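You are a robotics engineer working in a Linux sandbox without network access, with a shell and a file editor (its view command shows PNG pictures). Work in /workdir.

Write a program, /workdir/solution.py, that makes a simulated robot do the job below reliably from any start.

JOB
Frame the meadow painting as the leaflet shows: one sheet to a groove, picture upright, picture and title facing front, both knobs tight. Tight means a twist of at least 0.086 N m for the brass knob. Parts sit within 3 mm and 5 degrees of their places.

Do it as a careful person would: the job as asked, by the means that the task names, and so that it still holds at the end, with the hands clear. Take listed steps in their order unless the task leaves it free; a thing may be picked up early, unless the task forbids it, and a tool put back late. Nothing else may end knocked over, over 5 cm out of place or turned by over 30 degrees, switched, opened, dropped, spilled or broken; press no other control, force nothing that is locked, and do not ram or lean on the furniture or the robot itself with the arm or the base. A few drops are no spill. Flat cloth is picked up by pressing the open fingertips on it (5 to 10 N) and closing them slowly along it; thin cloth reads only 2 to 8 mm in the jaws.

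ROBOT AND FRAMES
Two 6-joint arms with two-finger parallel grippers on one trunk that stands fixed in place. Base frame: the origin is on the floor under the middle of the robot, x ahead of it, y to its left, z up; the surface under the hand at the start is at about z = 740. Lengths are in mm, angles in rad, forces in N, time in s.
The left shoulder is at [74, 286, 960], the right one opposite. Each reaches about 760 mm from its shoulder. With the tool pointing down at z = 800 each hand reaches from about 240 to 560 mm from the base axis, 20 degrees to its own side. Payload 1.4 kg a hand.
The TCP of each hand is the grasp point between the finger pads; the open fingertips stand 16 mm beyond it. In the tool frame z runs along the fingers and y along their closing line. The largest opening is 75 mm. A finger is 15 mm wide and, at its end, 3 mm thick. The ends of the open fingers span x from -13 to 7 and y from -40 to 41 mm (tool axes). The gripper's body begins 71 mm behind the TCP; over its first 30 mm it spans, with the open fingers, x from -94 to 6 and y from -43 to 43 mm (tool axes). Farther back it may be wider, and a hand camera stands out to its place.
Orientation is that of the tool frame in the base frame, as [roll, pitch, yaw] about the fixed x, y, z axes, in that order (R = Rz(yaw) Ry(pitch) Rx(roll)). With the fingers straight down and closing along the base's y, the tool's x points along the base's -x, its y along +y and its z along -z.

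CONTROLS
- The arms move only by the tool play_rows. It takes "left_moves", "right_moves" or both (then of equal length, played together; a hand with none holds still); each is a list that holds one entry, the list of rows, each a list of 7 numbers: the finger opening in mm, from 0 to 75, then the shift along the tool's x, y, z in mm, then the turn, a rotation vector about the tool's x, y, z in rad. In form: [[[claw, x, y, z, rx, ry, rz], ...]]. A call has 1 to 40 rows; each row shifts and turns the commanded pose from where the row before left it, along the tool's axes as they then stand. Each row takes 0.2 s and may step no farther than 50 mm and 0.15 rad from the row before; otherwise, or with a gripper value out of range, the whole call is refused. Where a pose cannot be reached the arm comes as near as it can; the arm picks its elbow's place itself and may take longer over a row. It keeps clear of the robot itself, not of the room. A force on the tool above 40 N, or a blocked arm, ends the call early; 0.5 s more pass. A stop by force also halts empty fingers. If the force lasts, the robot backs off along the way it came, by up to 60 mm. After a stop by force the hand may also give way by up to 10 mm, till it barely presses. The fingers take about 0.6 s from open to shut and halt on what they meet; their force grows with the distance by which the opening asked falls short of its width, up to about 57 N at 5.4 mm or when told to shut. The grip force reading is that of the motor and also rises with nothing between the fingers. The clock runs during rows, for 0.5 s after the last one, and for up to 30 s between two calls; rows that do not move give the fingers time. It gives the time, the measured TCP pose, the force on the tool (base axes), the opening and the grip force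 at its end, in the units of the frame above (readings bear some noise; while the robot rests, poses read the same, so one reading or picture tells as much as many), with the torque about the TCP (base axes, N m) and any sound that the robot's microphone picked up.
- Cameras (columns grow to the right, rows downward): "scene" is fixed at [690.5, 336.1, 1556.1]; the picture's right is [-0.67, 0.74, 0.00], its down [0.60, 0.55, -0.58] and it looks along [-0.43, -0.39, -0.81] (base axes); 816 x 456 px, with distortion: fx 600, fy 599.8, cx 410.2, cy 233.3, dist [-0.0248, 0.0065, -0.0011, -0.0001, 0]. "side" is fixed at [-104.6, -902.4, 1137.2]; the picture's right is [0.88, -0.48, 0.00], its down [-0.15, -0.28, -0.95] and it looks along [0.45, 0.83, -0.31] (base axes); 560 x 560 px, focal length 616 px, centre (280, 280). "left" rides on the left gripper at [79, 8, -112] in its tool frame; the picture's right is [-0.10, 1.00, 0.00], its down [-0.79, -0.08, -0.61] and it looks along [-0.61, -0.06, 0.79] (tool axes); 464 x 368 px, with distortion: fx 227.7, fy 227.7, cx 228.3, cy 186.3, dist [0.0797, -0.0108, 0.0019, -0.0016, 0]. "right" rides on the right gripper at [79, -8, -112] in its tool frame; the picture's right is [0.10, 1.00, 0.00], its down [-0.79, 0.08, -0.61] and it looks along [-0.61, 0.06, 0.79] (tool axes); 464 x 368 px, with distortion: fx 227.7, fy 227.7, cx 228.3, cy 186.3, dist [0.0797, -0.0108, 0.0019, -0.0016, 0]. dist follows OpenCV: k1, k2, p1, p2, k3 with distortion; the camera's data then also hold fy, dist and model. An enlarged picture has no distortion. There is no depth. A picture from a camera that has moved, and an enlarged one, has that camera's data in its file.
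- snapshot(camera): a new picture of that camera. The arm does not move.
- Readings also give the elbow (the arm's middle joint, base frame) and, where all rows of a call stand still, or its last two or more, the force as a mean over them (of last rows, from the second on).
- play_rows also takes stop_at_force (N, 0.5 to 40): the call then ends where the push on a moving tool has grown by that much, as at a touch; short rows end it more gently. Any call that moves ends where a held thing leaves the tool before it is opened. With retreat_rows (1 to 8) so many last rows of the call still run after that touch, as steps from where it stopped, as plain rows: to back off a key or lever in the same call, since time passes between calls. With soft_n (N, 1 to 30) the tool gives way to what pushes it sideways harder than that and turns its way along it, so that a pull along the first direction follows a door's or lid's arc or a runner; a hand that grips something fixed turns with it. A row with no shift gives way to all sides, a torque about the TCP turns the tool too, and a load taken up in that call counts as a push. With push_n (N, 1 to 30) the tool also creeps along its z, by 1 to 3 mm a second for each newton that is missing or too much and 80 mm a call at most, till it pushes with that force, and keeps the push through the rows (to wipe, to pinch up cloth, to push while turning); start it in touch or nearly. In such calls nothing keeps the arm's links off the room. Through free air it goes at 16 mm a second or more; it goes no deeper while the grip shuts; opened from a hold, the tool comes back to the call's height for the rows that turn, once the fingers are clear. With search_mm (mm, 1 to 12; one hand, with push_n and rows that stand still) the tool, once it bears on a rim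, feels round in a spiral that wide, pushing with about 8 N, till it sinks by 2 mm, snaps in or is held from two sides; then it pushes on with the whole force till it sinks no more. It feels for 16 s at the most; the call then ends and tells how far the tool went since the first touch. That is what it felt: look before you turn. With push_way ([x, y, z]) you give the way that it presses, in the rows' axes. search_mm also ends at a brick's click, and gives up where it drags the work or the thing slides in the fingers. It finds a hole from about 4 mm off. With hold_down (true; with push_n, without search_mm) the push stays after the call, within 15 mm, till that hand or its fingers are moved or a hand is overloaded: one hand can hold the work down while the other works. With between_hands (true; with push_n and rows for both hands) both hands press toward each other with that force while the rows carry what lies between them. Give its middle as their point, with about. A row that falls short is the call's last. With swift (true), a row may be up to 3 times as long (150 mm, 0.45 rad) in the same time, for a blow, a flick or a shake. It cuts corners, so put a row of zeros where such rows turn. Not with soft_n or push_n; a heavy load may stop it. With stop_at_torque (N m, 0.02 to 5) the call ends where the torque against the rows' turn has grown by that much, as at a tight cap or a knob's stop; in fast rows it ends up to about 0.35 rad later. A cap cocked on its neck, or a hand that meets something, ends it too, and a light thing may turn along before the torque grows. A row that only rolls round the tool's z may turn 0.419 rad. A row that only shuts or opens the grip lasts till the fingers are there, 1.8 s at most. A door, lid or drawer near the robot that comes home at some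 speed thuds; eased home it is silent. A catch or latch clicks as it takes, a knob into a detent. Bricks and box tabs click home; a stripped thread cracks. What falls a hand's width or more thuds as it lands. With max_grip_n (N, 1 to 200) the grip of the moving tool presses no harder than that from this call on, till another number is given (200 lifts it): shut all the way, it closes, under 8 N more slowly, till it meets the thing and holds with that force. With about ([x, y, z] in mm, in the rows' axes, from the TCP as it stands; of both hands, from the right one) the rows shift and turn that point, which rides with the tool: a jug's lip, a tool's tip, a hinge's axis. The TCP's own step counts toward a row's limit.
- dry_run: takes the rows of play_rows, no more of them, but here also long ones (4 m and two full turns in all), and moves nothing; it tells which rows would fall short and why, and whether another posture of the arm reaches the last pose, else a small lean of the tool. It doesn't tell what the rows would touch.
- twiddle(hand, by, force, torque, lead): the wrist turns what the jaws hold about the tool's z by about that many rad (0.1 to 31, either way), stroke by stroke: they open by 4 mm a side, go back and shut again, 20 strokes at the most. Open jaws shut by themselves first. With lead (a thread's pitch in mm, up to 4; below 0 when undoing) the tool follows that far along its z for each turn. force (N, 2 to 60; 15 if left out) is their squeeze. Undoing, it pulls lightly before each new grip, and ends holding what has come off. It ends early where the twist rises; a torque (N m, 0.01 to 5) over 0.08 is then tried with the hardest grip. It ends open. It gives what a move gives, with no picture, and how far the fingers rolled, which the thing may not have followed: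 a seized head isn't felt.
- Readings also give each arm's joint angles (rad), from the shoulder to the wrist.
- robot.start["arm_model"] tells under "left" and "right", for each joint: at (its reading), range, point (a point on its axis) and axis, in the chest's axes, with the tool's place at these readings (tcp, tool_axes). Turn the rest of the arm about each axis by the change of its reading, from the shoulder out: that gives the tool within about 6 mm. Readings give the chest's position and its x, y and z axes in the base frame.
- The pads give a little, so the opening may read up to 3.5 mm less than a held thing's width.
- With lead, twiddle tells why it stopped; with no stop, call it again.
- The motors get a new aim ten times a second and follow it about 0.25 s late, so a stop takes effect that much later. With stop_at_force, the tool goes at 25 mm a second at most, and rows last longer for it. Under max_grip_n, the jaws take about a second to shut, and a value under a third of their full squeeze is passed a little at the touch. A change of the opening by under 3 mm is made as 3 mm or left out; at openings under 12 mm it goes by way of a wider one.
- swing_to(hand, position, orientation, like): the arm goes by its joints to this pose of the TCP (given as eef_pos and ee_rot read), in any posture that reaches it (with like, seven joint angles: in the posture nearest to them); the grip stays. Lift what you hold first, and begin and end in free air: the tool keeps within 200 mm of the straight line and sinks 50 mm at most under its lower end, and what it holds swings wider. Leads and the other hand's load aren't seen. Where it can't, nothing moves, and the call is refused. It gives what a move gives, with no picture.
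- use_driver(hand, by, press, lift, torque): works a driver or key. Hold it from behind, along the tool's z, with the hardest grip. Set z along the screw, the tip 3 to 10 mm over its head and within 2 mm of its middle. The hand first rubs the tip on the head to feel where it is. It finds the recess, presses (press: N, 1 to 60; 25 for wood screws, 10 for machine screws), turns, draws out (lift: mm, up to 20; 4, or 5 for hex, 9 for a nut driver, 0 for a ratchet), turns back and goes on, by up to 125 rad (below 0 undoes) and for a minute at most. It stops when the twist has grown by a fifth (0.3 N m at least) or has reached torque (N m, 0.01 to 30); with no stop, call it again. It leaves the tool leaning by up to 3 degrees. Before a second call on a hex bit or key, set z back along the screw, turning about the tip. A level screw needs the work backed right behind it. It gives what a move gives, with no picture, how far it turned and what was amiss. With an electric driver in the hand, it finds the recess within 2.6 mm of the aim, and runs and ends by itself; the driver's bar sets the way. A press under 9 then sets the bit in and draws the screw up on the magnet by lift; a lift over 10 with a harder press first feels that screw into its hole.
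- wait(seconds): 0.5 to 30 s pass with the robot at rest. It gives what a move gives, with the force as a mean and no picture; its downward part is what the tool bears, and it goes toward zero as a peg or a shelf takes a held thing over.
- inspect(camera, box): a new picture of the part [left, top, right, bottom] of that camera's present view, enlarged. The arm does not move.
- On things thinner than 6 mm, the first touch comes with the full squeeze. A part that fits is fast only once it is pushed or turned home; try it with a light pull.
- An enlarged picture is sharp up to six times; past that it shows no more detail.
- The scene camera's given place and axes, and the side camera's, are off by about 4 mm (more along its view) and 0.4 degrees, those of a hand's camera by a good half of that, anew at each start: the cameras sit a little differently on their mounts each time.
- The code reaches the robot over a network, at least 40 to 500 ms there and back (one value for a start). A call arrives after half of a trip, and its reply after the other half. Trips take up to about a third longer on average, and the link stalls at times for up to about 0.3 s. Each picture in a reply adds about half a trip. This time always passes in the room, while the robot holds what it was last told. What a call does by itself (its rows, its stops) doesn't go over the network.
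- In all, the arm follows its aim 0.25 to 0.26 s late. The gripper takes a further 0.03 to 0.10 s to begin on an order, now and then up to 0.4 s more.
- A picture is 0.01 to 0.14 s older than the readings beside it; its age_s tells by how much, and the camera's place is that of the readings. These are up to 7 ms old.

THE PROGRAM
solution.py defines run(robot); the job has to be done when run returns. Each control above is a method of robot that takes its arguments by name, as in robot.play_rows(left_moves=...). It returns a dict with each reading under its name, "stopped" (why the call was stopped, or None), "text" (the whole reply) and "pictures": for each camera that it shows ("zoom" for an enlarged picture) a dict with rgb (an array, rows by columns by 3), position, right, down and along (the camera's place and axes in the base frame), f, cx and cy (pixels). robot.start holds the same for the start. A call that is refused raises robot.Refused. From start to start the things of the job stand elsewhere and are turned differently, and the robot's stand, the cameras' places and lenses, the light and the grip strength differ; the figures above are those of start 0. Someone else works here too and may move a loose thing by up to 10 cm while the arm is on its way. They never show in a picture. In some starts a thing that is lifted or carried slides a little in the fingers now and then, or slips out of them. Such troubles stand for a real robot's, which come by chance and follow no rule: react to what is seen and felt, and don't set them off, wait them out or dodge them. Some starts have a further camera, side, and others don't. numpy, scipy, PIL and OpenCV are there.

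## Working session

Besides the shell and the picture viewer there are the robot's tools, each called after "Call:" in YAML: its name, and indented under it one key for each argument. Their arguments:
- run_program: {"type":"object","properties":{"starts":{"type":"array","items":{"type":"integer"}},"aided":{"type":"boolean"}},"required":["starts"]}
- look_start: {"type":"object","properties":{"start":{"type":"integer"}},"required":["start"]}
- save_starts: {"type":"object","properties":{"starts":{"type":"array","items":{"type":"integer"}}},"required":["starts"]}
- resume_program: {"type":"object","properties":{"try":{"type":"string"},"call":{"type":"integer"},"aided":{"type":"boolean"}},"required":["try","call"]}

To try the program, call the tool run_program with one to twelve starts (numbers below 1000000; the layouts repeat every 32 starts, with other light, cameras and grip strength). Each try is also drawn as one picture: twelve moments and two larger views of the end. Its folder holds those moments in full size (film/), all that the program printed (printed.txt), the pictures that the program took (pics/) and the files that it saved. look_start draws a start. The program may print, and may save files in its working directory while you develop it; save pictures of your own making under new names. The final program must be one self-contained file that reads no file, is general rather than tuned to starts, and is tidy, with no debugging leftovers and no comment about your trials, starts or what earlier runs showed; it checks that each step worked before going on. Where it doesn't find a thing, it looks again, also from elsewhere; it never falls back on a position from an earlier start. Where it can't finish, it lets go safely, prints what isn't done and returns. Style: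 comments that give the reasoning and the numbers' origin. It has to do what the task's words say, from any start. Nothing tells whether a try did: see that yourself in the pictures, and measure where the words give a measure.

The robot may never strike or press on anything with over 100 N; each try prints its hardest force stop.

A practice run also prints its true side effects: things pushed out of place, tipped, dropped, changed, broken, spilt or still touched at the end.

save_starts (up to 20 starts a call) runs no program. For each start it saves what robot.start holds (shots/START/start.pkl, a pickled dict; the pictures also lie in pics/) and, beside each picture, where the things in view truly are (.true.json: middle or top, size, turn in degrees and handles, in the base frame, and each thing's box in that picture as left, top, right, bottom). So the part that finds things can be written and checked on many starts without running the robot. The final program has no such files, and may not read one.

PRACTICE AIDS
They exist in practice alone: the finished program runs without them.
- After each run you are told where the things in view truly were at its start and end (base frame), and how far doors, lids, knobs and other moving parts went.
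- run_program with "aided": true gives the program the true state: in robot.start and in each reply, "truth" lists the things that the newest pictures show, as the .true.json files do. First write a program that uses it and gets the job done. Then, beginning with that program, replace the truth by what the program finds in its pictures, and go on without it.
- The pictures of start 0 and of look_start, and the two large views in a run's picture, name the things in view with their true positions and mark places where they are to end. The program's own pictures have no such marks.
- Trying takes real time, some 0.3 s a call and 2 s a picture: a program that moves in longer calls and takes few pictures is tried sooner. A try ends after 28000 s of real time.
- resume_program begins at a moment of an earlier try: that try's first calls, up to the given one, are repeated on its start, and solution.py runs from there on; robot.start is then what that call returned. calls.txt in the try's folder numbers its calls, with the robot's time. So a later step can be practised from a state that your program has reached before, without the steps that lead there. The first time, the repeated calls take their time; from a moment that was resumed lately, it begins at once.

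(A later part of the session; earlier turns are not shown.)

```bash
cd /workdir && wc -l dev/src/*.py dev/*.py && cat dev/mk.sh
```

```text
   235 dev/src/a_geom.py
   142 dev/src/b_shapes.py
   288 dev/src/c_vision.py
    88 dev/src/c_wscan.py
   154 dev/src/d_kin.py
   142 dev/src/e_grasps.py
   310 dev/src/f_bench.py
   304 dev/src/g_worker.py
   178 dev/src/h_find.py
   501 dev/src/i_job.py
    10 dev/src/z_run.py
    76 dev/dv.py
   124 dev/hooks.py
   110 dev/lib0.py
    31 dev/logic.py
    18 dev/ml.py
    16 dev/mont.py
    39 dev/off.py
    54 dev/probe1.py
    17 dev/probe2.py
    20 dev/run1.py
    13 dev/run2.py
    12 dev/run3.py
    21 dev/smoke.py
     3 dev/sub.py
    18 dev/t1.py
     7 dev/t10.py
    25 dev/t11.py
    25 dev/t12.py
     8 dev/t13.py
    10 dev/t14.py
    14 dev/t15.py
    22 dev/t16.py
    12 dev/t17.py
    11 dev/t18.py
    22 dev/t19.py
    17 dev/t2.py
    13 dev/t20.py
     7 dev/t21.py
    12 dev/t22.py
    21 dev/t23.py
    11 dev/t24.py
    12 dev/t25.py
     7 dev/t26.py
     8 dev/t27.py
    73 dev/t3.py
     8 dev/t4.py
    11 dev/t5.py
     7 dev/t6.py
    16 dev/t7.py
    31 dev/t8.py
    33 dev/t9.py
    27 dev/tiles.py
  3394 total
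#!/bin/bash
# mk.sh run1 [state.pkl]
cd /workdir; cat dev/src/[a-z]_*.py dev/dv.py dev/hooks.py ${1:+dev/$1.py} > solution.py
[ -n "$2" ] && python -c "import base64,zlib;print('STATE='+repr(base64.b64encode(zlib.compress(open('$2','rb').read()))))" >> solution.py
python -m py_compile solution.py
```

```bash
cd /workdir && cat dev/src/a_geom.py dev/src/b_shapes.py
```

```text
import copy
import functools
import itertools

import cv2
import numpy as np
from scipy.optimize import least_squares
from scipy.sparse.csgraph import dijkstra
from scipy.spatial import ConvexHull, cKDTree
from scipy.spatial.distance import cdist
from scipy.spatial.transform import Rotation

DEG = np.pi / 180
X, Y, Z = np.eye(3)


# ---------------------------------------------------------------------------
# Rigid poses: 4 x 4 matrices or stacks of them, lengths in mm
# ---------------------------------------------------------------------------

def rot(vector):
    if np.ndim(vector) > 1:
        return Rotation.from_rotvec(vector).as_matrix()
    return cv2.Rodrigues(np.asarray(vector, float))[0]


def rotvec(matrix):
    return Rotation.from_matrix(matrix[..., :3, :3]).as_rotvec()


def frame(rotation=np.eye(3), position=(0, 0, 0)):
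    pose = np.zeros(np.shape(rotation)[:-2] + (4, 4))
    pose[..., :3, :3], pose[..., :3, 3], pose[..., 3, 3] = rotation, position, 1
    return pose


def shift(x=0.0, y=0.0, z=0.0):
    return frame(position=(x, y, z))


def turn(axis, degrees):
    return frame(rot(np.asarray(axis) * degrees * DEG))


def inv(pose):
    back = np.swapaxes(pose[..., :3, :3], -1, -2)
    return frame(back, -(back @ pose[..., :3, 3:])[..., 0])


def twist(six):
    return frame(rot(six[..., 3:]), six[..., :3])


def untwist(pose):
    return np.concatenate([pose[..., :3, 3], rotvec(pose)], axis=-1)


def rigid(pose):
    """The pose without the rounding errors that products with inverses would blow up."""
    return twist(untwist(pose))


def carry(pose, points):
    """The points as moved by the pose; by a stack of poses, one set of points for each."""
    offset = pose[:3, 3] if pose.ndim == 2 else pose[..., None, :3, 3]
    return np.asarray(points, float) @ np.swapaxes(pose[..., :3, :3], -1, -2) + offset


def unit(vector):
    return vector / np.linalg.norm(vector, axis=-1, keepdims=True)


def heading(pose):
    """Turn about the vertical in degrees."""
    return np.arctan2(pose[1, 0], pose[0, 0]) / DEG


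def lean(pose):
    """Angle between the pose's z and the vertical in degrees."""
    return np.arccos(np.clip(pose[2, 2], -1, 1)) / DEG


def level(x, y, z, degrees=0.0):
    return shift(x, y, z) @ turn(Z, degrees)


def apart(a, b):
    """Distance (mm) and angle (degrees) between two poses."""
    six = untwist(inv(a) @ b)
    return np.linalg.norm(six[:3]), np.linalg.norm(six[3:]) / DEG


def blend(a, b, part):
    """The pose that lies `part` of the straight way from a to b."""
    return frame(a[:3, :3] @ rot(part * rotvec(inv(a) @ b)), a[:3, 3] + part * (b[:3, 3] - a[:3, 3]))


def spread(mm, degrees):
    """Square root of a pose's covariance, from standard deviations along and about its own axes."""
    return np.diag(np.r_[np.broadcast_to(mm, 3), np.broadcast_to(degrees, 3) * DEG])


class Balls:
    """A cluster of balls, as a screen that hides what is behind it."""

    def __init__(self, middles, radii):
        self.middles, self.radii = middles, radii

    def hides(self, points, eye, grow=0.0):
        way = points - eye
        part = np.clip(way @ (self.middles - eye).T / (way ** 2).sum(axis=1, keepdims=True), 0, 1)
        return (np.linalg.norm(eye + part[..., None] * way[:, None] - self.middles, axis=2) < self.radii + grow).any(axis=1)


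class Shape:
    """A body as the cameras see it (edges, round outlines) and as it blocks (convex solids)."""

    def __init__(self):
        self.edges, self.rods, self.balls, self.solids, self.corners = [], [], [], [], np.zeros((0, 3))
        self.opaque = self.solids

    def bound(self):
        middle = (self.corners.min(axis=0) + self.corners.max(axis=0)) / 2
        return Balls(middle[None], np.linalg.norm(self.corners - middle, axis=1).max())

    def solid(self, points):
        hull = ConvexHull(points)
        self.solids.append(np.unique(hull.equations.round(6), axis=0))
        self.corners = np.r_[self.corners, np.asarray(points, float)[hull.vertices]]
        return self

    def join(self, other, pose):
        """Take in the straight edges and the solids of another body that has this pose."""
        self.edges += list(carry(pose, other.edges))
        self.solids += [planes @ inv(pose) for planes in other.solids]
        self.corners = np.r_[self.corners, carry(pose, other.corners)]
        return self

    def line(self, *points):
        self.edges += [(a, b) for a, b in zip(points, points[1:])]
        return self

    def block(self, xs, ys, zs):
        return self.solid(list(itertools.product(xs, ys, zs)))

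    def box(self, xs, ys, zs):
        for z in zs:
            self.rim(xs, ys, z)
        for x, y in itertools.product(xs, ys):
            self.line((x, y, zs[0]), (x, y, zs[1]))
        return self.block(xs, ys, zs)

    def rim(self, xs, ys, z):
        (a, b), (c, d) = xs, ys
        return self.line((a, c, z), (b, c, z), (b, d, z), (a, d, z), (a, c, z))

    def tenon(self, x, y, depth, chamfer=1.5):
        """A tenon of these half widths under the origin."""
        self.box((-x, x), (-y, y), (chamfer - depth, 0)).rim((chamfer - x, x - chamfer), (chamfer - y, y - chamfer), -depth)
        return self.solid([(a * (x - less), b * (y - less), chamfer - depth - less)
                           for a, b, less in itertools.product((-1, 1), (-1, 1), (0, chamfer))])

    def profile(self, outline, ys):
        """Edges of an outline in x and z that is drawn out along y."""
        for y in ys:
            self.line(*[(x, y, z) for x, z in outline + outline[:1]])
        for x, z in outline:
            self.line((x, ys[0], z), (x, ys[1], z))
        return self

    def ring(self, x, y, z, radius, sides=16):
        # The chords straddle the circle, so that on average they lie on it.
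        reach = radius * 1.5 / (0.5 + np.cos(np.pi / sides))
        angles = np.linspace(0, 2 * np.pi, sides + 1)
        return self.line(*[(x + reach * np.cos(a), y + reach * np.sin(a), z) for a in angles])

    def rod(self, x, y, zs, radius):
        self.rods.append((x, y, zs, radius))
        angles = np.arange(12) * np.pi / 6
        return self.solid([(x + radius * np.cos(a), y + radius * np.sin(a), z) for a in angles for z in zs])

    def ball(self, middle, radius):
        self.balls.append((np.array(middle, float), radius))
        ways = np.array([w for w in itertools.product((-1, 0, 1), repeat=3) if any(w)], float)
        return self.solid(middle + 0.97 * radius * unit(ways))

    def outline(self, eye):
        """All straight edges, and the outlines that the rods and balls have for an eye at that place."""
        edges = list(self.edges)
        for middle, radius in self.balls:
            across = np.linalg.svd([eye - middle])[2][1:]
            angles = np.linspace(0, 2 * np.pi, 17)
            rim = middle + 1.01 * radius * np.c_[np.cos(angles), np.sin(angles)] @ across
            edges += zip(rim, rim[1:])
        for x, y, zs, radius in self.rods:
            to_eye = eye[:2] - (x, y)
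            far = np.linalg.norm(to_eye)
            if far > 1.5 * radius:
                for side in (-1, 1):
                    a = np.arctan2(to_eye[1], to_eye[0]) + side * np.arccos(radius / far)
                    edges.append([(x + radius * np.cos(a), y + radius * np.sin(a), z) for z in zs])
        return np.array(edges, float).reshape(-1, 2, 3)

    def hides(self, points, eye, grow=-0.15):
        """Which of the points lie behind this body for the eye (all in the body's frame)."""
        hidden, near = np.zeros(len(points), bool), self.bound.hides(points, eye, 1)
        points = points[near].T
        for planes in self.opaque if near.any() else ():
            outside = planes[:, :3] @ points + planes[:, 3:] - grow
            rate = planes[:, :3] @ (eye[:, None] - points)
            cut = -outside / np.where(np.abs(rate) < 1e-9, 1e-9, rate)
            enter = np.where(rate <= -1e-9, cut, 0).max(axis=0)
            leave = np.where(rate > -1e-9, cut, 1).min(axis=0)
            hidden[near] |= (leave > np.maximum(enter, 0)) & (enter < 1)
        return hidden

    def gap(self, points):
        """Distance of each point from this body (a lower bound; below 0 inside)."""
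        beyond = points - np.clip(points, self.corners.min(axis=0), self.corners.max(axis=0))
        gap = np.sqrt(np.einsum("...k,...k->...", beyond, beyond))
        near = gap < 60
        faces = np.min([(p[:, :3] @ points[near].T + p[:, 3:]).max(axis=0) for p in self.solids], axis=0)
        gap[near] = np.where(gap[near] > 0, np.maximum(gap[near], faces), faces)
        return gap

    def beads(self, spacing=12):
        """Points on the corners and along the edges."""
        runs = [np.linspace(a, b, int(np.linalg.norm(np.subtract(a, b)) / spacing) + 2) for a, b in self.edges]
        points = np.concatenate([self.corners] + runs)
        return points[np.unique(np.round(points / 5), axis=0, return_index=True)[1]]


def span(middle, size):
    return middle - size / 2, middle + size / 2


# ---------------------------------------------------------------------------
# The kit, measured in enlarged pictures. All bodies have x toward the back of
# the frame, y to its left and z up.
# ---------------------------------------------------------------------------

TABLE_Z = 740.0
FOOT_Z, BOARD_Z, RACK_Z = 762.0, 761.0, 749.0  # top faces, which hold the origins of these three
FRAME_X = 14.0  # plane of the frame on the foot
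POST_Y = 64.0
POST_HEIGHT, STUD_HEIGHT = 157.0, 28.0
POST_TENON, RAIL_TENON, TITLE_TENON = 16.0, 10.0, 8.0
RAIL_LENGTH = 100.6
RAIL_FLOOR = 14.0  # the sheets stand on the floor of the bottom rail's channel
GROOVE_PITCH, GROOVE_WIDTH = 6.2, 3.1
SHEET_WIDTH, SHEET_HEIGHT = 112.0, 148.0
TOP_HEIGHT = 20.0
THREAD, PITCH = 4.6, 0.8  # a knob slides down its stud to this height; from there on it is screwed
SHEETS = ["backing board", "meadow painting", "window mount", "clear pane"]  # from the rear groove to the front one
POSTS, KNOBS = ["first upright", "second upright"], ["first knob", "second knob"]


def foot_shape():
    shape = Shape().box(span(0, 96), span(0, 190), (-20, 0))
    for side in (-1, 1):
        shape.rim(span(FRAME_X, 22.8), span(side * POST_Y, 12.8), 0)
    return shape.rim(span(FRAME_X, 10.8), span(0, 60.8), 0).rim(span(-29, 8.8), span(0, 40.8), 0)


def board_shape():
    shape = Shape().box(span(0, 190), span(0, 260), (-20.7, 0))
    return shape.rim(span(0, 8.8), span(85, 40.8), 0).rim(span(45, 10.8), span(-65, 60.8), 0)


def rack_shape():
    shape = Shape().box(span(0, 160), span(0, 280), (-8, 0))
    for x, y, side in itertools.product((-50, 52), (-70, 70), (-1, 1)):
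        shape.box(span(x + side * 5.5, 8), span(y, 80), (0, 22))
    return shape


def post_shape():
    """Origin on the shoulder above the tenon; the grooves face +y."""
    shape, top = Shape(), POST_HEIGHT
    shape.block((-16, 16), (-7, 7), (0, top)).tenon(11, 6, POST_TENON)
    shape.rod(0, 0, (top, top + STUD_HEIGHT - 1), 2.4).rim((-16, 16), (-7, 7), top)
    shape.line((-16, 13, 0), (-16, -7, 0), (16, -7, 0), (16, 13, 0))
    walls = [-16] + [k * GROOVE_PITCH + s * GROOVE_WIDTH / 2 for k in (-1.5, -0.5, 0.5, 1.5) for s in (-1, 1)] + [16]
    for a, b in zip(walls[::2], walls[1::2]):
        # The last 4 mm of each rib are bevelled as a lead-in for the sheets.
        shape.block((a, b), (7, 13), (0, top - 2)).line((a, 13, 0), (b, 13, 0))
    for x in walls:
        # One rib looks like the next, so in full length they would outvote the edges that tell them apart.
        shape.line((x, 13, top - 4), (x, 13, 0 if abs(x) == 16 else top - 30))
    return shape.line((-16, -7, 0), (-16, -7, top)).line((16, -7, 0), (16, -7, top))


def rail_shape():
    """Origin on the shoulder above the tenon."""
    ys = span(0, RAIL_LENGTH)
    half = [(16, 0), (16, 20), (11.7, 20), (11.7, RAIL_FLOOR)]
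    shape = Shape().profile(half + [(-x, z) for x, z in half[::-1]], ys).tenon(5, 30, RAIL_TENON)
    return shape.block((-16, 16), ys, (0, RAIL_FLOOR)).block((-16, -11.7), ys, (0, 20)).block((11.7, 16), ys, (0, 20))


def top_shape():
    """Origin under the middle. The channel for the sheets is on the underside, out of sight."""
    shape = Shape().box(span(0, 32), span(0, 142), (0, TOP_HEIGHT))
    return shape.ring(0, -POST_Y, TOP_HEIGHT, 3.15, 8).ring(0, POST_Y, TOP_HEIGHT, 3.15, 8)


def title_shape():
    """Origin on the shoulder above the tenon; the plate is on the sloping face."""
    section, ys = [(-8, 0), (8, 0), (8, 16), (0, 16), (-8, 2)], span(0, 68)
    shape = Shape().profile(section, ys).solid([(x, y, z) for x, z in section for y in ys])
    low, high = (-7.5, 3.5), (-1.1, 14.8)
    shape.line(*[(x, y, z) for (x, z), y in ((low, -31), (low, 31), (high, 31), (high, -31), (low, -31))])
    return shape.tenon(4, 20, TITLE_TENON)


def knob_shape():
    """Origin under the middle: a knurled collar with a ball on it."""
    return Shape().rod(0, 0, (1.5, 10), 8.9).ring(0, 0, 10, 8.9).ball((0, 0, 15.3), 6.3)


def sheet_shape(side=0.0, end=0.0, window=False):
    """Origin under the middle of the lower edge. A picture or a window may leave borders of these widths."""
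    xs, ys, zs = (-1, 1), span(0, SHEET_WIDTH), (0, SHEET_HEIGHT)
    shape, (a, b), (c, d) = Shape().box(xs, ys, zs), span(0, SHEET_WIDTH - 2 * side), (end, SHEET_HEIGHT - end)
    for x in xs[:bool(side) + window]:
        shape.line((x, a, c), (x, b, c), (x, b, d), (x, a, d), (x, a, c))
    if window:
        shape.opaque = (Shape().block(xs, (ys[0], a), zs).block(xs, (b, ys[1]), zs)
                        .block(xs, ys, (0, c)).block(xs, ys, (d, SHEET_HEIGHT)).solids)
    return shape


def leaflet_shape():
    """Origin under the lower edge of its sheet, which leans back by 30 degrees on a stand with two ribs."""
    shape = Shape().line((0, -210, 1), (153, -210, 265), (153, 210, 265), (0, 210, 1)).rim((0, 193), (-210, 210), 1)
    shape.solid([(x + back, y, z) for x, z in ((0, 0), (153, 265)) for y in (-210, 210) for back in (0, 2)])
    for rib in (-126, 126):
        shape.line((5, rib, 1), (183, rib, 1), (123, rib, 210))
        shape.solid([(x, y, z) for x, z in ((2, 0), (183, 0), (123, 210)) for y in span(rib, 2)])
    return shape


# The slab that the arms stand on, the mast behind them, and the table.
SURROUNDINGS = (Shape().block((-80, 166), span(0, 870), (795, 864)).block((-100, 30), span(0, 120), (860, 1800))
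                .block((0, 2000), span(0, 3000), (TABLE_Z - 300, TABLE_Z)))

SHAPES = {"leaflet": leaflet_shape(), "foot": foot_shape(), "board": board_shape(), "rack": rack_shape(),
          "bottom rail": rail_shape(), "top rail": top_shape(), "title block": title_shape(),
          **dict.fromkeys(POSTS, post_shape()), **dict.fromkeys(KNOBS, knob_shape()),
          **dict(zip(SHEETS, [sheet_shape(), sheet_shape(8, 10), sheet_shape(12, 16, True), sheet_shape(3, 3, True)]))}

FAINT = ["board", "rack", *SHEETS, *KNOBS]  # pale, clear or shiny: a good part of their edges may not show

# Where the board and the rack keep their parts.
STORED = {POSTS[0]: ("board", shift(62, 85)), POSTS[1]: ("board", shift(62, 15)),
          KNOBS[0]: ("board", shift(-62, 105)), KNOBS[1]: ("board", shift(-62, 60)),
          "top rail": ("board", shift(-58, -45)),
          **{name: ("rack", shift(x, y)) for name, (x, y) in zip(SHEETS, [(52, -70), (52, 70), (-50, -70), (-50, 70)])}}
# The board has slots for these two as well, but they mostly lie about.
SLOTS = {"bottom rail": ("board", shift(45, -65)), "title block": ("board", shift(0, 85))}


# A finger is a wedge with a straight edge at x = 6. Its sections: z, the x of the slanting edge, thickness.
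FINGER = np.array([(16, -6, 3), (-8, -26, 6), (-26, -44, 10), (-42, -66, 16), (-56, -95, 21), (-71, -95, 21)], float)


@functools.lru_cache(maxsize=None)
def hand_shape(opening):
    """The hand without its camera, in the tool's frame; measured in side views."""
    shape = Shape()
    for side in (-1, 1):
        for pair in zip(FINGER, FINGER[1:]):
            shape.solid([(x, side * (opening / 2 + y), z) for z, far, thick in pair
                         for x, y in ((6, 0), (6, thick), (far, 0), (far, min(thick, 3 + thick / 3)))])
    shape.block((-95, 6), (-42, 42), (-93, -64)).block((-96, -73), (-14, 14), (-110, -93))
    return shape.rod(-44, 0, (-198, -93), 30)
```

```bash
cd /workdir && cat dev/src/c_vision.py
```

```text
# ---------------------------------------------------------------------------
# Seeing: the edges of the shapes are fitted to the edges in the pictures
# ---------------------------------------------------------------------------

EDGE_FLOOR = 1.6  # tone per pixel; the wood's grain stays under it
EDGE_TRUST = 0.5  # weight of an edge point; neighbours share their errors, so it counts as 1.4 pixels of noise
CREASE = 0.4  # an edge within a body's outline has its own colour on both sides, so it is faint and counts less
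BINS = 12  # edges are sorted by direction


class Lens:
    """A camera without distortion, and its pose."""

    def __init__(self, data):
        # OpenCV counts from the middle of the first pixel, the cameras from its corner.
        self.f, self.middle = data["f"], np.array([data["cx"], data["cy"]]) - 0.5
        self.size, axes = np.array(data["rgb"].shape[1::-1]), np.c_[data["right"], data["down"], data["along"]]
        self.pose = frame(Rotation.from_matrix(axes).as_matrix(), data["position"])

    def at(self, pose):
        moved = copy.copy(self)
        moved.pose = pose
        return moved

    def pixels(self, points):
        """Where points show that are given in the camera's frame."""
        return self.middle + self.f * points[..., :2] / np.maximum(points[..., 2:], 1.0)

    def shows(self, points):
        pixels = self.pixels(points)
        return np.all((pixels >= 3) & (pixels <= self.size - 4), axis=-1) & (points[..., 2] > 0)


class Picture(Lens):
    """One picture, freed of distortion."""

    def __init__(self, data):
        super().__init__(data)
        self.rgb = np.ascontiguousarray(data["rgb"])
        if "dist" in data:
            def matrix(fy):
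                return np.array([[self.f, 0, self.middle[0]], [0, fy, self.middle[1]], [0, 0, 1]])
            maps = cv2.initUndistortRectifyMap(matrix(data["fy"]), np.asarray(data["dist"], float), None,
                                               matrix(self.f), self.rgb.shape[1::-1], cv2.CV_32FC1)
            self.rgb = cv2.remap(self.rgb, *maps, cv2.INTER_CUBIC, borderMode=cv2.BORDER_REPLICATE)
        # The root of the brightness gives edges in the shade the same weight as those in the light.
        self.tone = cv2.GaussianBlur(np.sqrt(self.rgb.astype(np.float32) * 255), (0, 0), 0.8)
        self.explained = np.zeros(self.rgb.shape[:2], np.uint8)  # where edges do not count in a search

    def sample(self, pixels):
        pixels = pixels.astype(np.float32)
        return cv2.remap(self.tone, pixels[..., 0], pixels[..., 1], cv2.INTER_LINEAR, borderMode=cv2.BORDER_REPLICATE)

    def distances(self):
        """For each direction of the normal, every pixel's distance from the next such edge; 255 outside."""
        smooth = cv2.GaussianBlur(self.tone, (0, 0), 0.7)
        gx, gy = (cv2.Sobel(smooth, cv2.CV_32F, *d) for d in ((1, 0), (0, 1)))
        xx, yy, xy = (gx * gx).sum(2), (gy * gy).sum(2), (gx * gy).sum(2)
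        angle = 0.5 * np.arctan2(2 * xy, xx - yy)
        strength = np.sqrt(xx + yy) / 8
        floor = max(EDGE_FLOOR, 2.5 * float(np.median(strength)))
        dx, dy = ((strength * f(angle) * 50).astype(np.int16) for f in (np.cos, np.sin))
        found = cv2.Canny(dx, dy, floor * 50, floor * 100, L2gradient=True) > 255 * self.explained
        maps = []
        for k in range(BINS):
            alike = np.cos(2 * (angle - k * np.pi / BINS)) > np.cos(2 * 16 * DEG)
            far = cv2.distanceTransform((~(found & alike)).astype(np.uint8), cv2.DIST_L2, 3)
            maps.append(np.pad(np.minimum(far, 254), 1, constant_values=255))
        return np.array(maps, np.float32)

    def nearness(self, u, v, angles, width):
        """1 for a pixel on an edge with a normal at that angle, a half if it is `width` off."""
        u, v = (np.clip(w + 1.5, 0, size + 1).astype(int) for w, size in zip((u, v), self.size))
        far = self.distances[np.round(angles / np.pi * BINS).astype(int) % BINS, v, u]
        # A point that has left the picture speaks neither for nor against.
        return np.where(far == 255, 0.2, 1 / (1 + (far / width) ** 2))


def place(poses, chain):
    """A chain is a list of poses and names of poses, each given in the frame of the one before."""
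    pose = np.eye(4)
    for link in chain:
        pose = pose @ (poses[link] if isinstance(link, str) else link)
    return pose


class View:
    """A picture, the chain of its camera, the bodies to fit (name: shape, chain) and those that only hide."""

    def __init__(self, picture, camera, bodies, screens=()):
        self.picture, self.camera, self.bodies, self.screens = picture, camera, bodies, list(screens)

    def trace(self, poses, spacing):
        """Pick points on all edges that this view should show."""
        picture, camera = self.picture, place(poses, self.camera)
        blockers = [(shape, inv(place(poses, chain)) @ camera, grow)
                    for group, grow in ((self.bodies.values(), -0.15), (self.screens, 0.6)) for shape, chain in group]
        seen, normals, bodies = [], [], []
        for k, (shape, to_body, _) in enumerate(blockers[:len(self.bodies)]):
            ends = carry(inv(to_body), shape.outline(to_body[:3, 3]))
            ends = ends[ends[..., 2].min(axis=1) > 15]
            way = np.diff(picture.pixels(ends), axis=1)[:, 0]
            length = np.linalg.norm(way, axis=1)
            counts = np.where(length < 1.5, 0, np.clip(np.round(length / spacing), 1, 400)).astype(int)
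            index = np.repeat(np.arange(len(ends)), counts)
            part = ((np.arange(len(index)) - (counts.cumsum() - counts)[index] + 0.5) / counts[index])[:, None]
            # Spaced evenly in the picture, not along the edge.
            part = part * ends[index, 0, 2:] / (part * ends[index, 0, 2:] + (1 - part) * ends[index, 1, 2:])
            seen.append(ends[index, 0] * (1 - part) + ends[index, 1] * part)
            normals.append(unit(way[index])[:, ::-1] * (1, -1))
            bodies.append(np.full(len(index), k))
        seen, normals, bodies = map(np.concatenate, (seen, normals, bodies))
        clear = picture.shows(seen)
        for blocker, to_body, grow in blockers:
            clear[clear] = ~blocker.hides(carry(to_body, seen[clear]), to_body[:3, 3], grow)
        self.seen, self.normals, bodies = seen[clear], normals[clear], bodies[clear]
        self.names, self.weights, self.points = np.array(list(self.bodies))[bodies], np.ones(len(bodies)), {}
        for k, (name, (shape, to_body, _)) in enumerate(zip(self.bodies, blockers)):
            own, aside = self.seen[bodies == k], 0.4 * np.pad(self.normals[bodies == k], ((0, 0), (0, 1)))
            within = [shape.hides(carry(to_body, 1.5 * (own + side * aside)), to_body[:3, 3], 0) for side in (-1, 1)]
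            self.points[name], self.weights[bodies == k] = carry(to_body, own), np.where(within[0] & within[1], CREASE, 1)

    def project(self, poses):
        to_camera = inv(place(poses, self.camera))
        return self.picture.pixels(np.concatenate(
            [carry(to_camera @ place(poses, chain), self.points[name]) for name, (_, chain) in self.bodies.items()]))

    def match(self, reach):
        """Offset along the normal from each traced point to the most fitting edge, and that edge's worth."""
        if not len(self.seen):
            return np.zeros(0), np.zeros(0)
        steps = np.arange(-2 * reach - 2, 2 * reach + 2.1, 0.5)
        across = self.picture.pixels(self.seen)[:, None] + steps[:, None] * self.normals[:, None]
        along = self.normals[:, None, ::-1] * (1, -1)
        tone = np.mean([self.picture.sample(across + t * along) for t in (-2, -1, 0, 1, 2)], axis=0)
        slope = np.linalg.norm(tone[:, 2:] - tone[:, :-2], axis=2)
        before, at, after = slope[:, :-2], slope[:, 1:-1], slope[:, 2:]
        steps = steps[2:-2]
        worth = at ** 2 / (at ** 2 + (2 * EDGE_FLOOR) ** 2)
        score = np.where((at >= before) & (at > after), worth * at ** 0.25, 0) * np.exp(-0.5 * (steps / reach) ** 2)
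        row, best = np.arange(len(score)), score.argmax(axis=1)
        bend = np.minimum(before - 2 * at + after, -1e-6)[row, best]
        offset = steps[best] + 0.5 * np.clip(0.5 * (before - after)[row, best] / bend, -1, 1)
        return offset, np.where(score[row, best] > 0, worth[row, best], 0)

    def insight(self, poses, name, spots, found=False):
        """For each spot, what this view tells of how one body lies to the others there, as an inverse covariance.

        That is by the edges that should show, or only by those that are `found` in the picture.
        """
        self.trace(poses, 4)
        # An edge fixes a body across the plane through itself and the eye; 10 mm of it do so to 0.4 mm.
        camera, weights = place(poses, self.camera), self.weights * 4 * self.seen[:, 2] / self.picture.f * 0.6
        planes = unit(np.c_[self.normals, -(self.normals * self.seen[:, :2]).sum(axis=1) / self.seen[:, 2]]) @ camera[:3, :3].T
        if found:
            weights = weights * lies_on(*self.match(1.2))
        weights = weights * np.exp(-0.5 * (cdist(spots, carry(camera, self.seen)) / 28) ** 2)
        doubts = [np.linalg.inv(np.einsum("sn,ni,nj->sij", weights * pick, planes, planes) + 1e-4 * np.eye(3))
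                  for pick in (self.names == name, self.names != name)]
        return np.linalg.inv(sum(doubts) + 0.25 ** 2 * np.eye(3))  # the shapes are true to about 0.25 mm


def lies_on(offset, worth):
    return (np.abs(offset) < 1.0) & (worth > 0.3)


class Fit:
    """Finds the free poses at which the views' bodies lie on the pictures' edges.

    `free` gives for each such pose the square root of its covariance, so that
    the unknowns z count in standard deviations and |z|^2 is their prior.
    """

    def __init__(self, poses, free, views):
        self.prior, self.views = poses, views
        self.free = {name: root[:, np.abs(root).any(axis=0)] for name, root in free.items()}
        ends = np.cumsum([0] + [root.shape[1] for root in self.free.values()])
        self.slots = {name: slice(a, b) for name, a, b in zip(self.free, ends, ends[1:])}
        self.z = np.zeros(ends[-1])
        self.covariance = np.eye(ends[-1])
        self.bodies = list(dict.fromkeys(name for view in views for name in view.bodies))
        self.count, self.total = dict.fromkeys(self.bodies, 0), dict.fromkeys(self.bodies, 0)  # points found and sought

    def __getitem__(self, name):
        return self.prior[name] @ twist(self.free[name] @ self.z[self.slots[name]]) if name in self.free else self.prior[name]

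    def poses(self):
        return {name: self[name] for name in self.prior}

    def rates(self, view, spacing):
        """Trace a view; how the pixels of its points move with z."""
        poses = self.poses()
        view.trace(poses, spacing)
        pixels = view.project(poses)
        rates = np.zeros((len(pixels), 2, len(self.z)))
        links = {link for chain in (view.camera, *(chain for _, chain in view.bodies.values()))
                 for link in chain if isinstance(link, str)}
        for name in links & set(self.free):
            for k, column in enumerate(self.free[name].T, self.slots[name].start):
                rates[..., k] = (view.project({**poses, name: poses[name] @ twist(1e-3 * column)}) - pixels) / 1e-3
        return rates

    def search(self, views, names, samples=3000):
        """Anneal a swarm of guesses for these bodies, from the doubt that is left down to about two pixels."""
        random, root, voters = np.random.default_rng(0), np.linalg.cholesky(self.covariance), []
        for view in views:
            rates = self.rates(view, 5) @ root
            # A small body gets as many votes as a large one.
            shares = sum((view.names == name) / max(view.weights[view.names == name].sum(), 1) for name in names)
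            pick = random.random(len(rates)) < view.weights * shares * 300 / len(names) / len(views)
            voters.append((view.picture, view.picture.pixels(view.seen[pick]), np.arctan2(*view.normals[pick].T[::-1]), rates[pick]))
        rates = np.concatenate([rates for *_, rates in voters])
        if len(rates) < 6:
            return
        _, sizes, modes = np.linalg.svd(rates.reshape(-1, len(self.z)) / np.sqrt(len(rates)), full_matrices=False)
        # Only the ways of moving that show in these pictures are tried.
        sizes, modes = sizes[:max(1, np.sum(sizes > 0.2))], modes[:max(1, np.sum(sizes > 0.2))]

        def scores(swarm, width):
            near = [picture.nearness(*(pixels[:, k] + swarm @ (modes @ moves[:, k].T) for k in (0, 1)), angles, width)
                    for picture, pixels, angles, moves in voters]
            return np.concatenate(near, axis=1).mean(axis=1) - 0.004 * (swarm ** 2).sum(axis=1)

        swarm = 1.2 * random.standard_normal((3 * samples, len(sizes))) * (np.arange(3 * samples) > 0)[:, None]
        width = max(2.0, sizes[0] / 7)
        for left in range(int(np.log(width / 1.5) / np.log(1.45)) + 2, -1, -1):
            ranked = swarm[np.argsort(-scores(swarm, width))]
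            # Guesses that are nearly alike count once, so that rival solutions stay alive.
            cells = np.round(ranked[:samples // 2] * sizes / (2 * width))
            best = ranked[np.sort(np.unique(cells, axis=0, return_index=True)[1])[:8 + 8 * left]]
            stride = np.minimum(0.6, width / np.maximum(sizes, 1e-6))
            noise = random.standard_normal((samples, len(sizes))) * stride * random.uniform(0.2, 1.2, (samples, 1))
            swarm = np.r_[best, best[random.integers(len(best), size=samples)] + noise]
            width = max(1.5, width / 1.45)
        self.z = self.z + root @ (best[0] @ modes)

    def refine(self, views, names, reaches=(3, 2, 1.5, 1.2)):
        """Robust Gauss-Newton steps on the distances from these bodies' points to the nearest edges."""
        for reach in reaches:
            rate = np.concatenate([np.einsum("nkd,nk->nd", self.rates(view, 6), view.normals) for view in views])
            offset, worth = np.concatenate([view.match(reach) for view in views], axis=1)
            bodies, step = np.concatenate([view.names for view in views]), np.zeros(len(self.z))
            trust = EDGE_TRUST * worth * np.concatenate([view.weights for view in views]) * np.isin(bodies, names)
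            for _ in range(6):
                weight = trust / (1 + ((offset - rate @ step) / (0.5 * reach)) ** 2) ** 2
                information = np.eye(len(step)) + rate.T @ (rate * weight[:, None])
                step = np.linalg.solve(information, rate.T @ (weight * offset) - self.z)
            self.z = self.z + step
        self.covariance = np.linalg.inv(information)
        for name in names:
            self.count[name] = int(lies_on(offset - rate @ step, worth)[bodies == name].sum())
            self.total[name] = int((bodies == name).sum())
        return self

    def solve(self, last=None):
        """Take in the views one by one. The body `last` is only sought after that, in all of them at once."""
        first = [name for name in self.bodies if name != last]
        for k, view in enumerate(self.views if first else ()):
            self.search([view], first)
            if last or view is not self.views[-1]:
                self.refine(self.views[:k + 1], first, (3, 1.5))
        if last:
            self.search(self.views, [last])
        return self.refine(self.views, self.bodies)

    def support(self, *names):
        """The share of these bodies' edge points that were found."""
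        return sum(self.count[name] for name in names) / max(1, sum(self.total[name] for name in names))

    def score(self):
        """Each body earns up to 60 for the share of its edges that were found."""
        return sum(self.support(name) * min(count, 60) for name, count in self.count.items()) - 0.1 * self.z @ self.z

    def sees(self, *names):
        """Whether bodies are there. On floor boards, up to six in ten of a small one's points find some edge by chance."""
        return sum(self.count[name] for name in names) >= 15 and self.support(*names) > (0.55 if names[0] in FAINT else 0.7)

    def misses(self, *names):
        """Whether bodies should show and do not."""
        return sum(self.total[name] for name in names) >= 15 and self.support(*names) < 0.45

    def root(self, name):
        """Square root of the covariance that is left for a free pose."""
        slot = self.slots[name]
        return self.free[name] @ np.linalg.cholesky(self.covariance[slot, slot])
```

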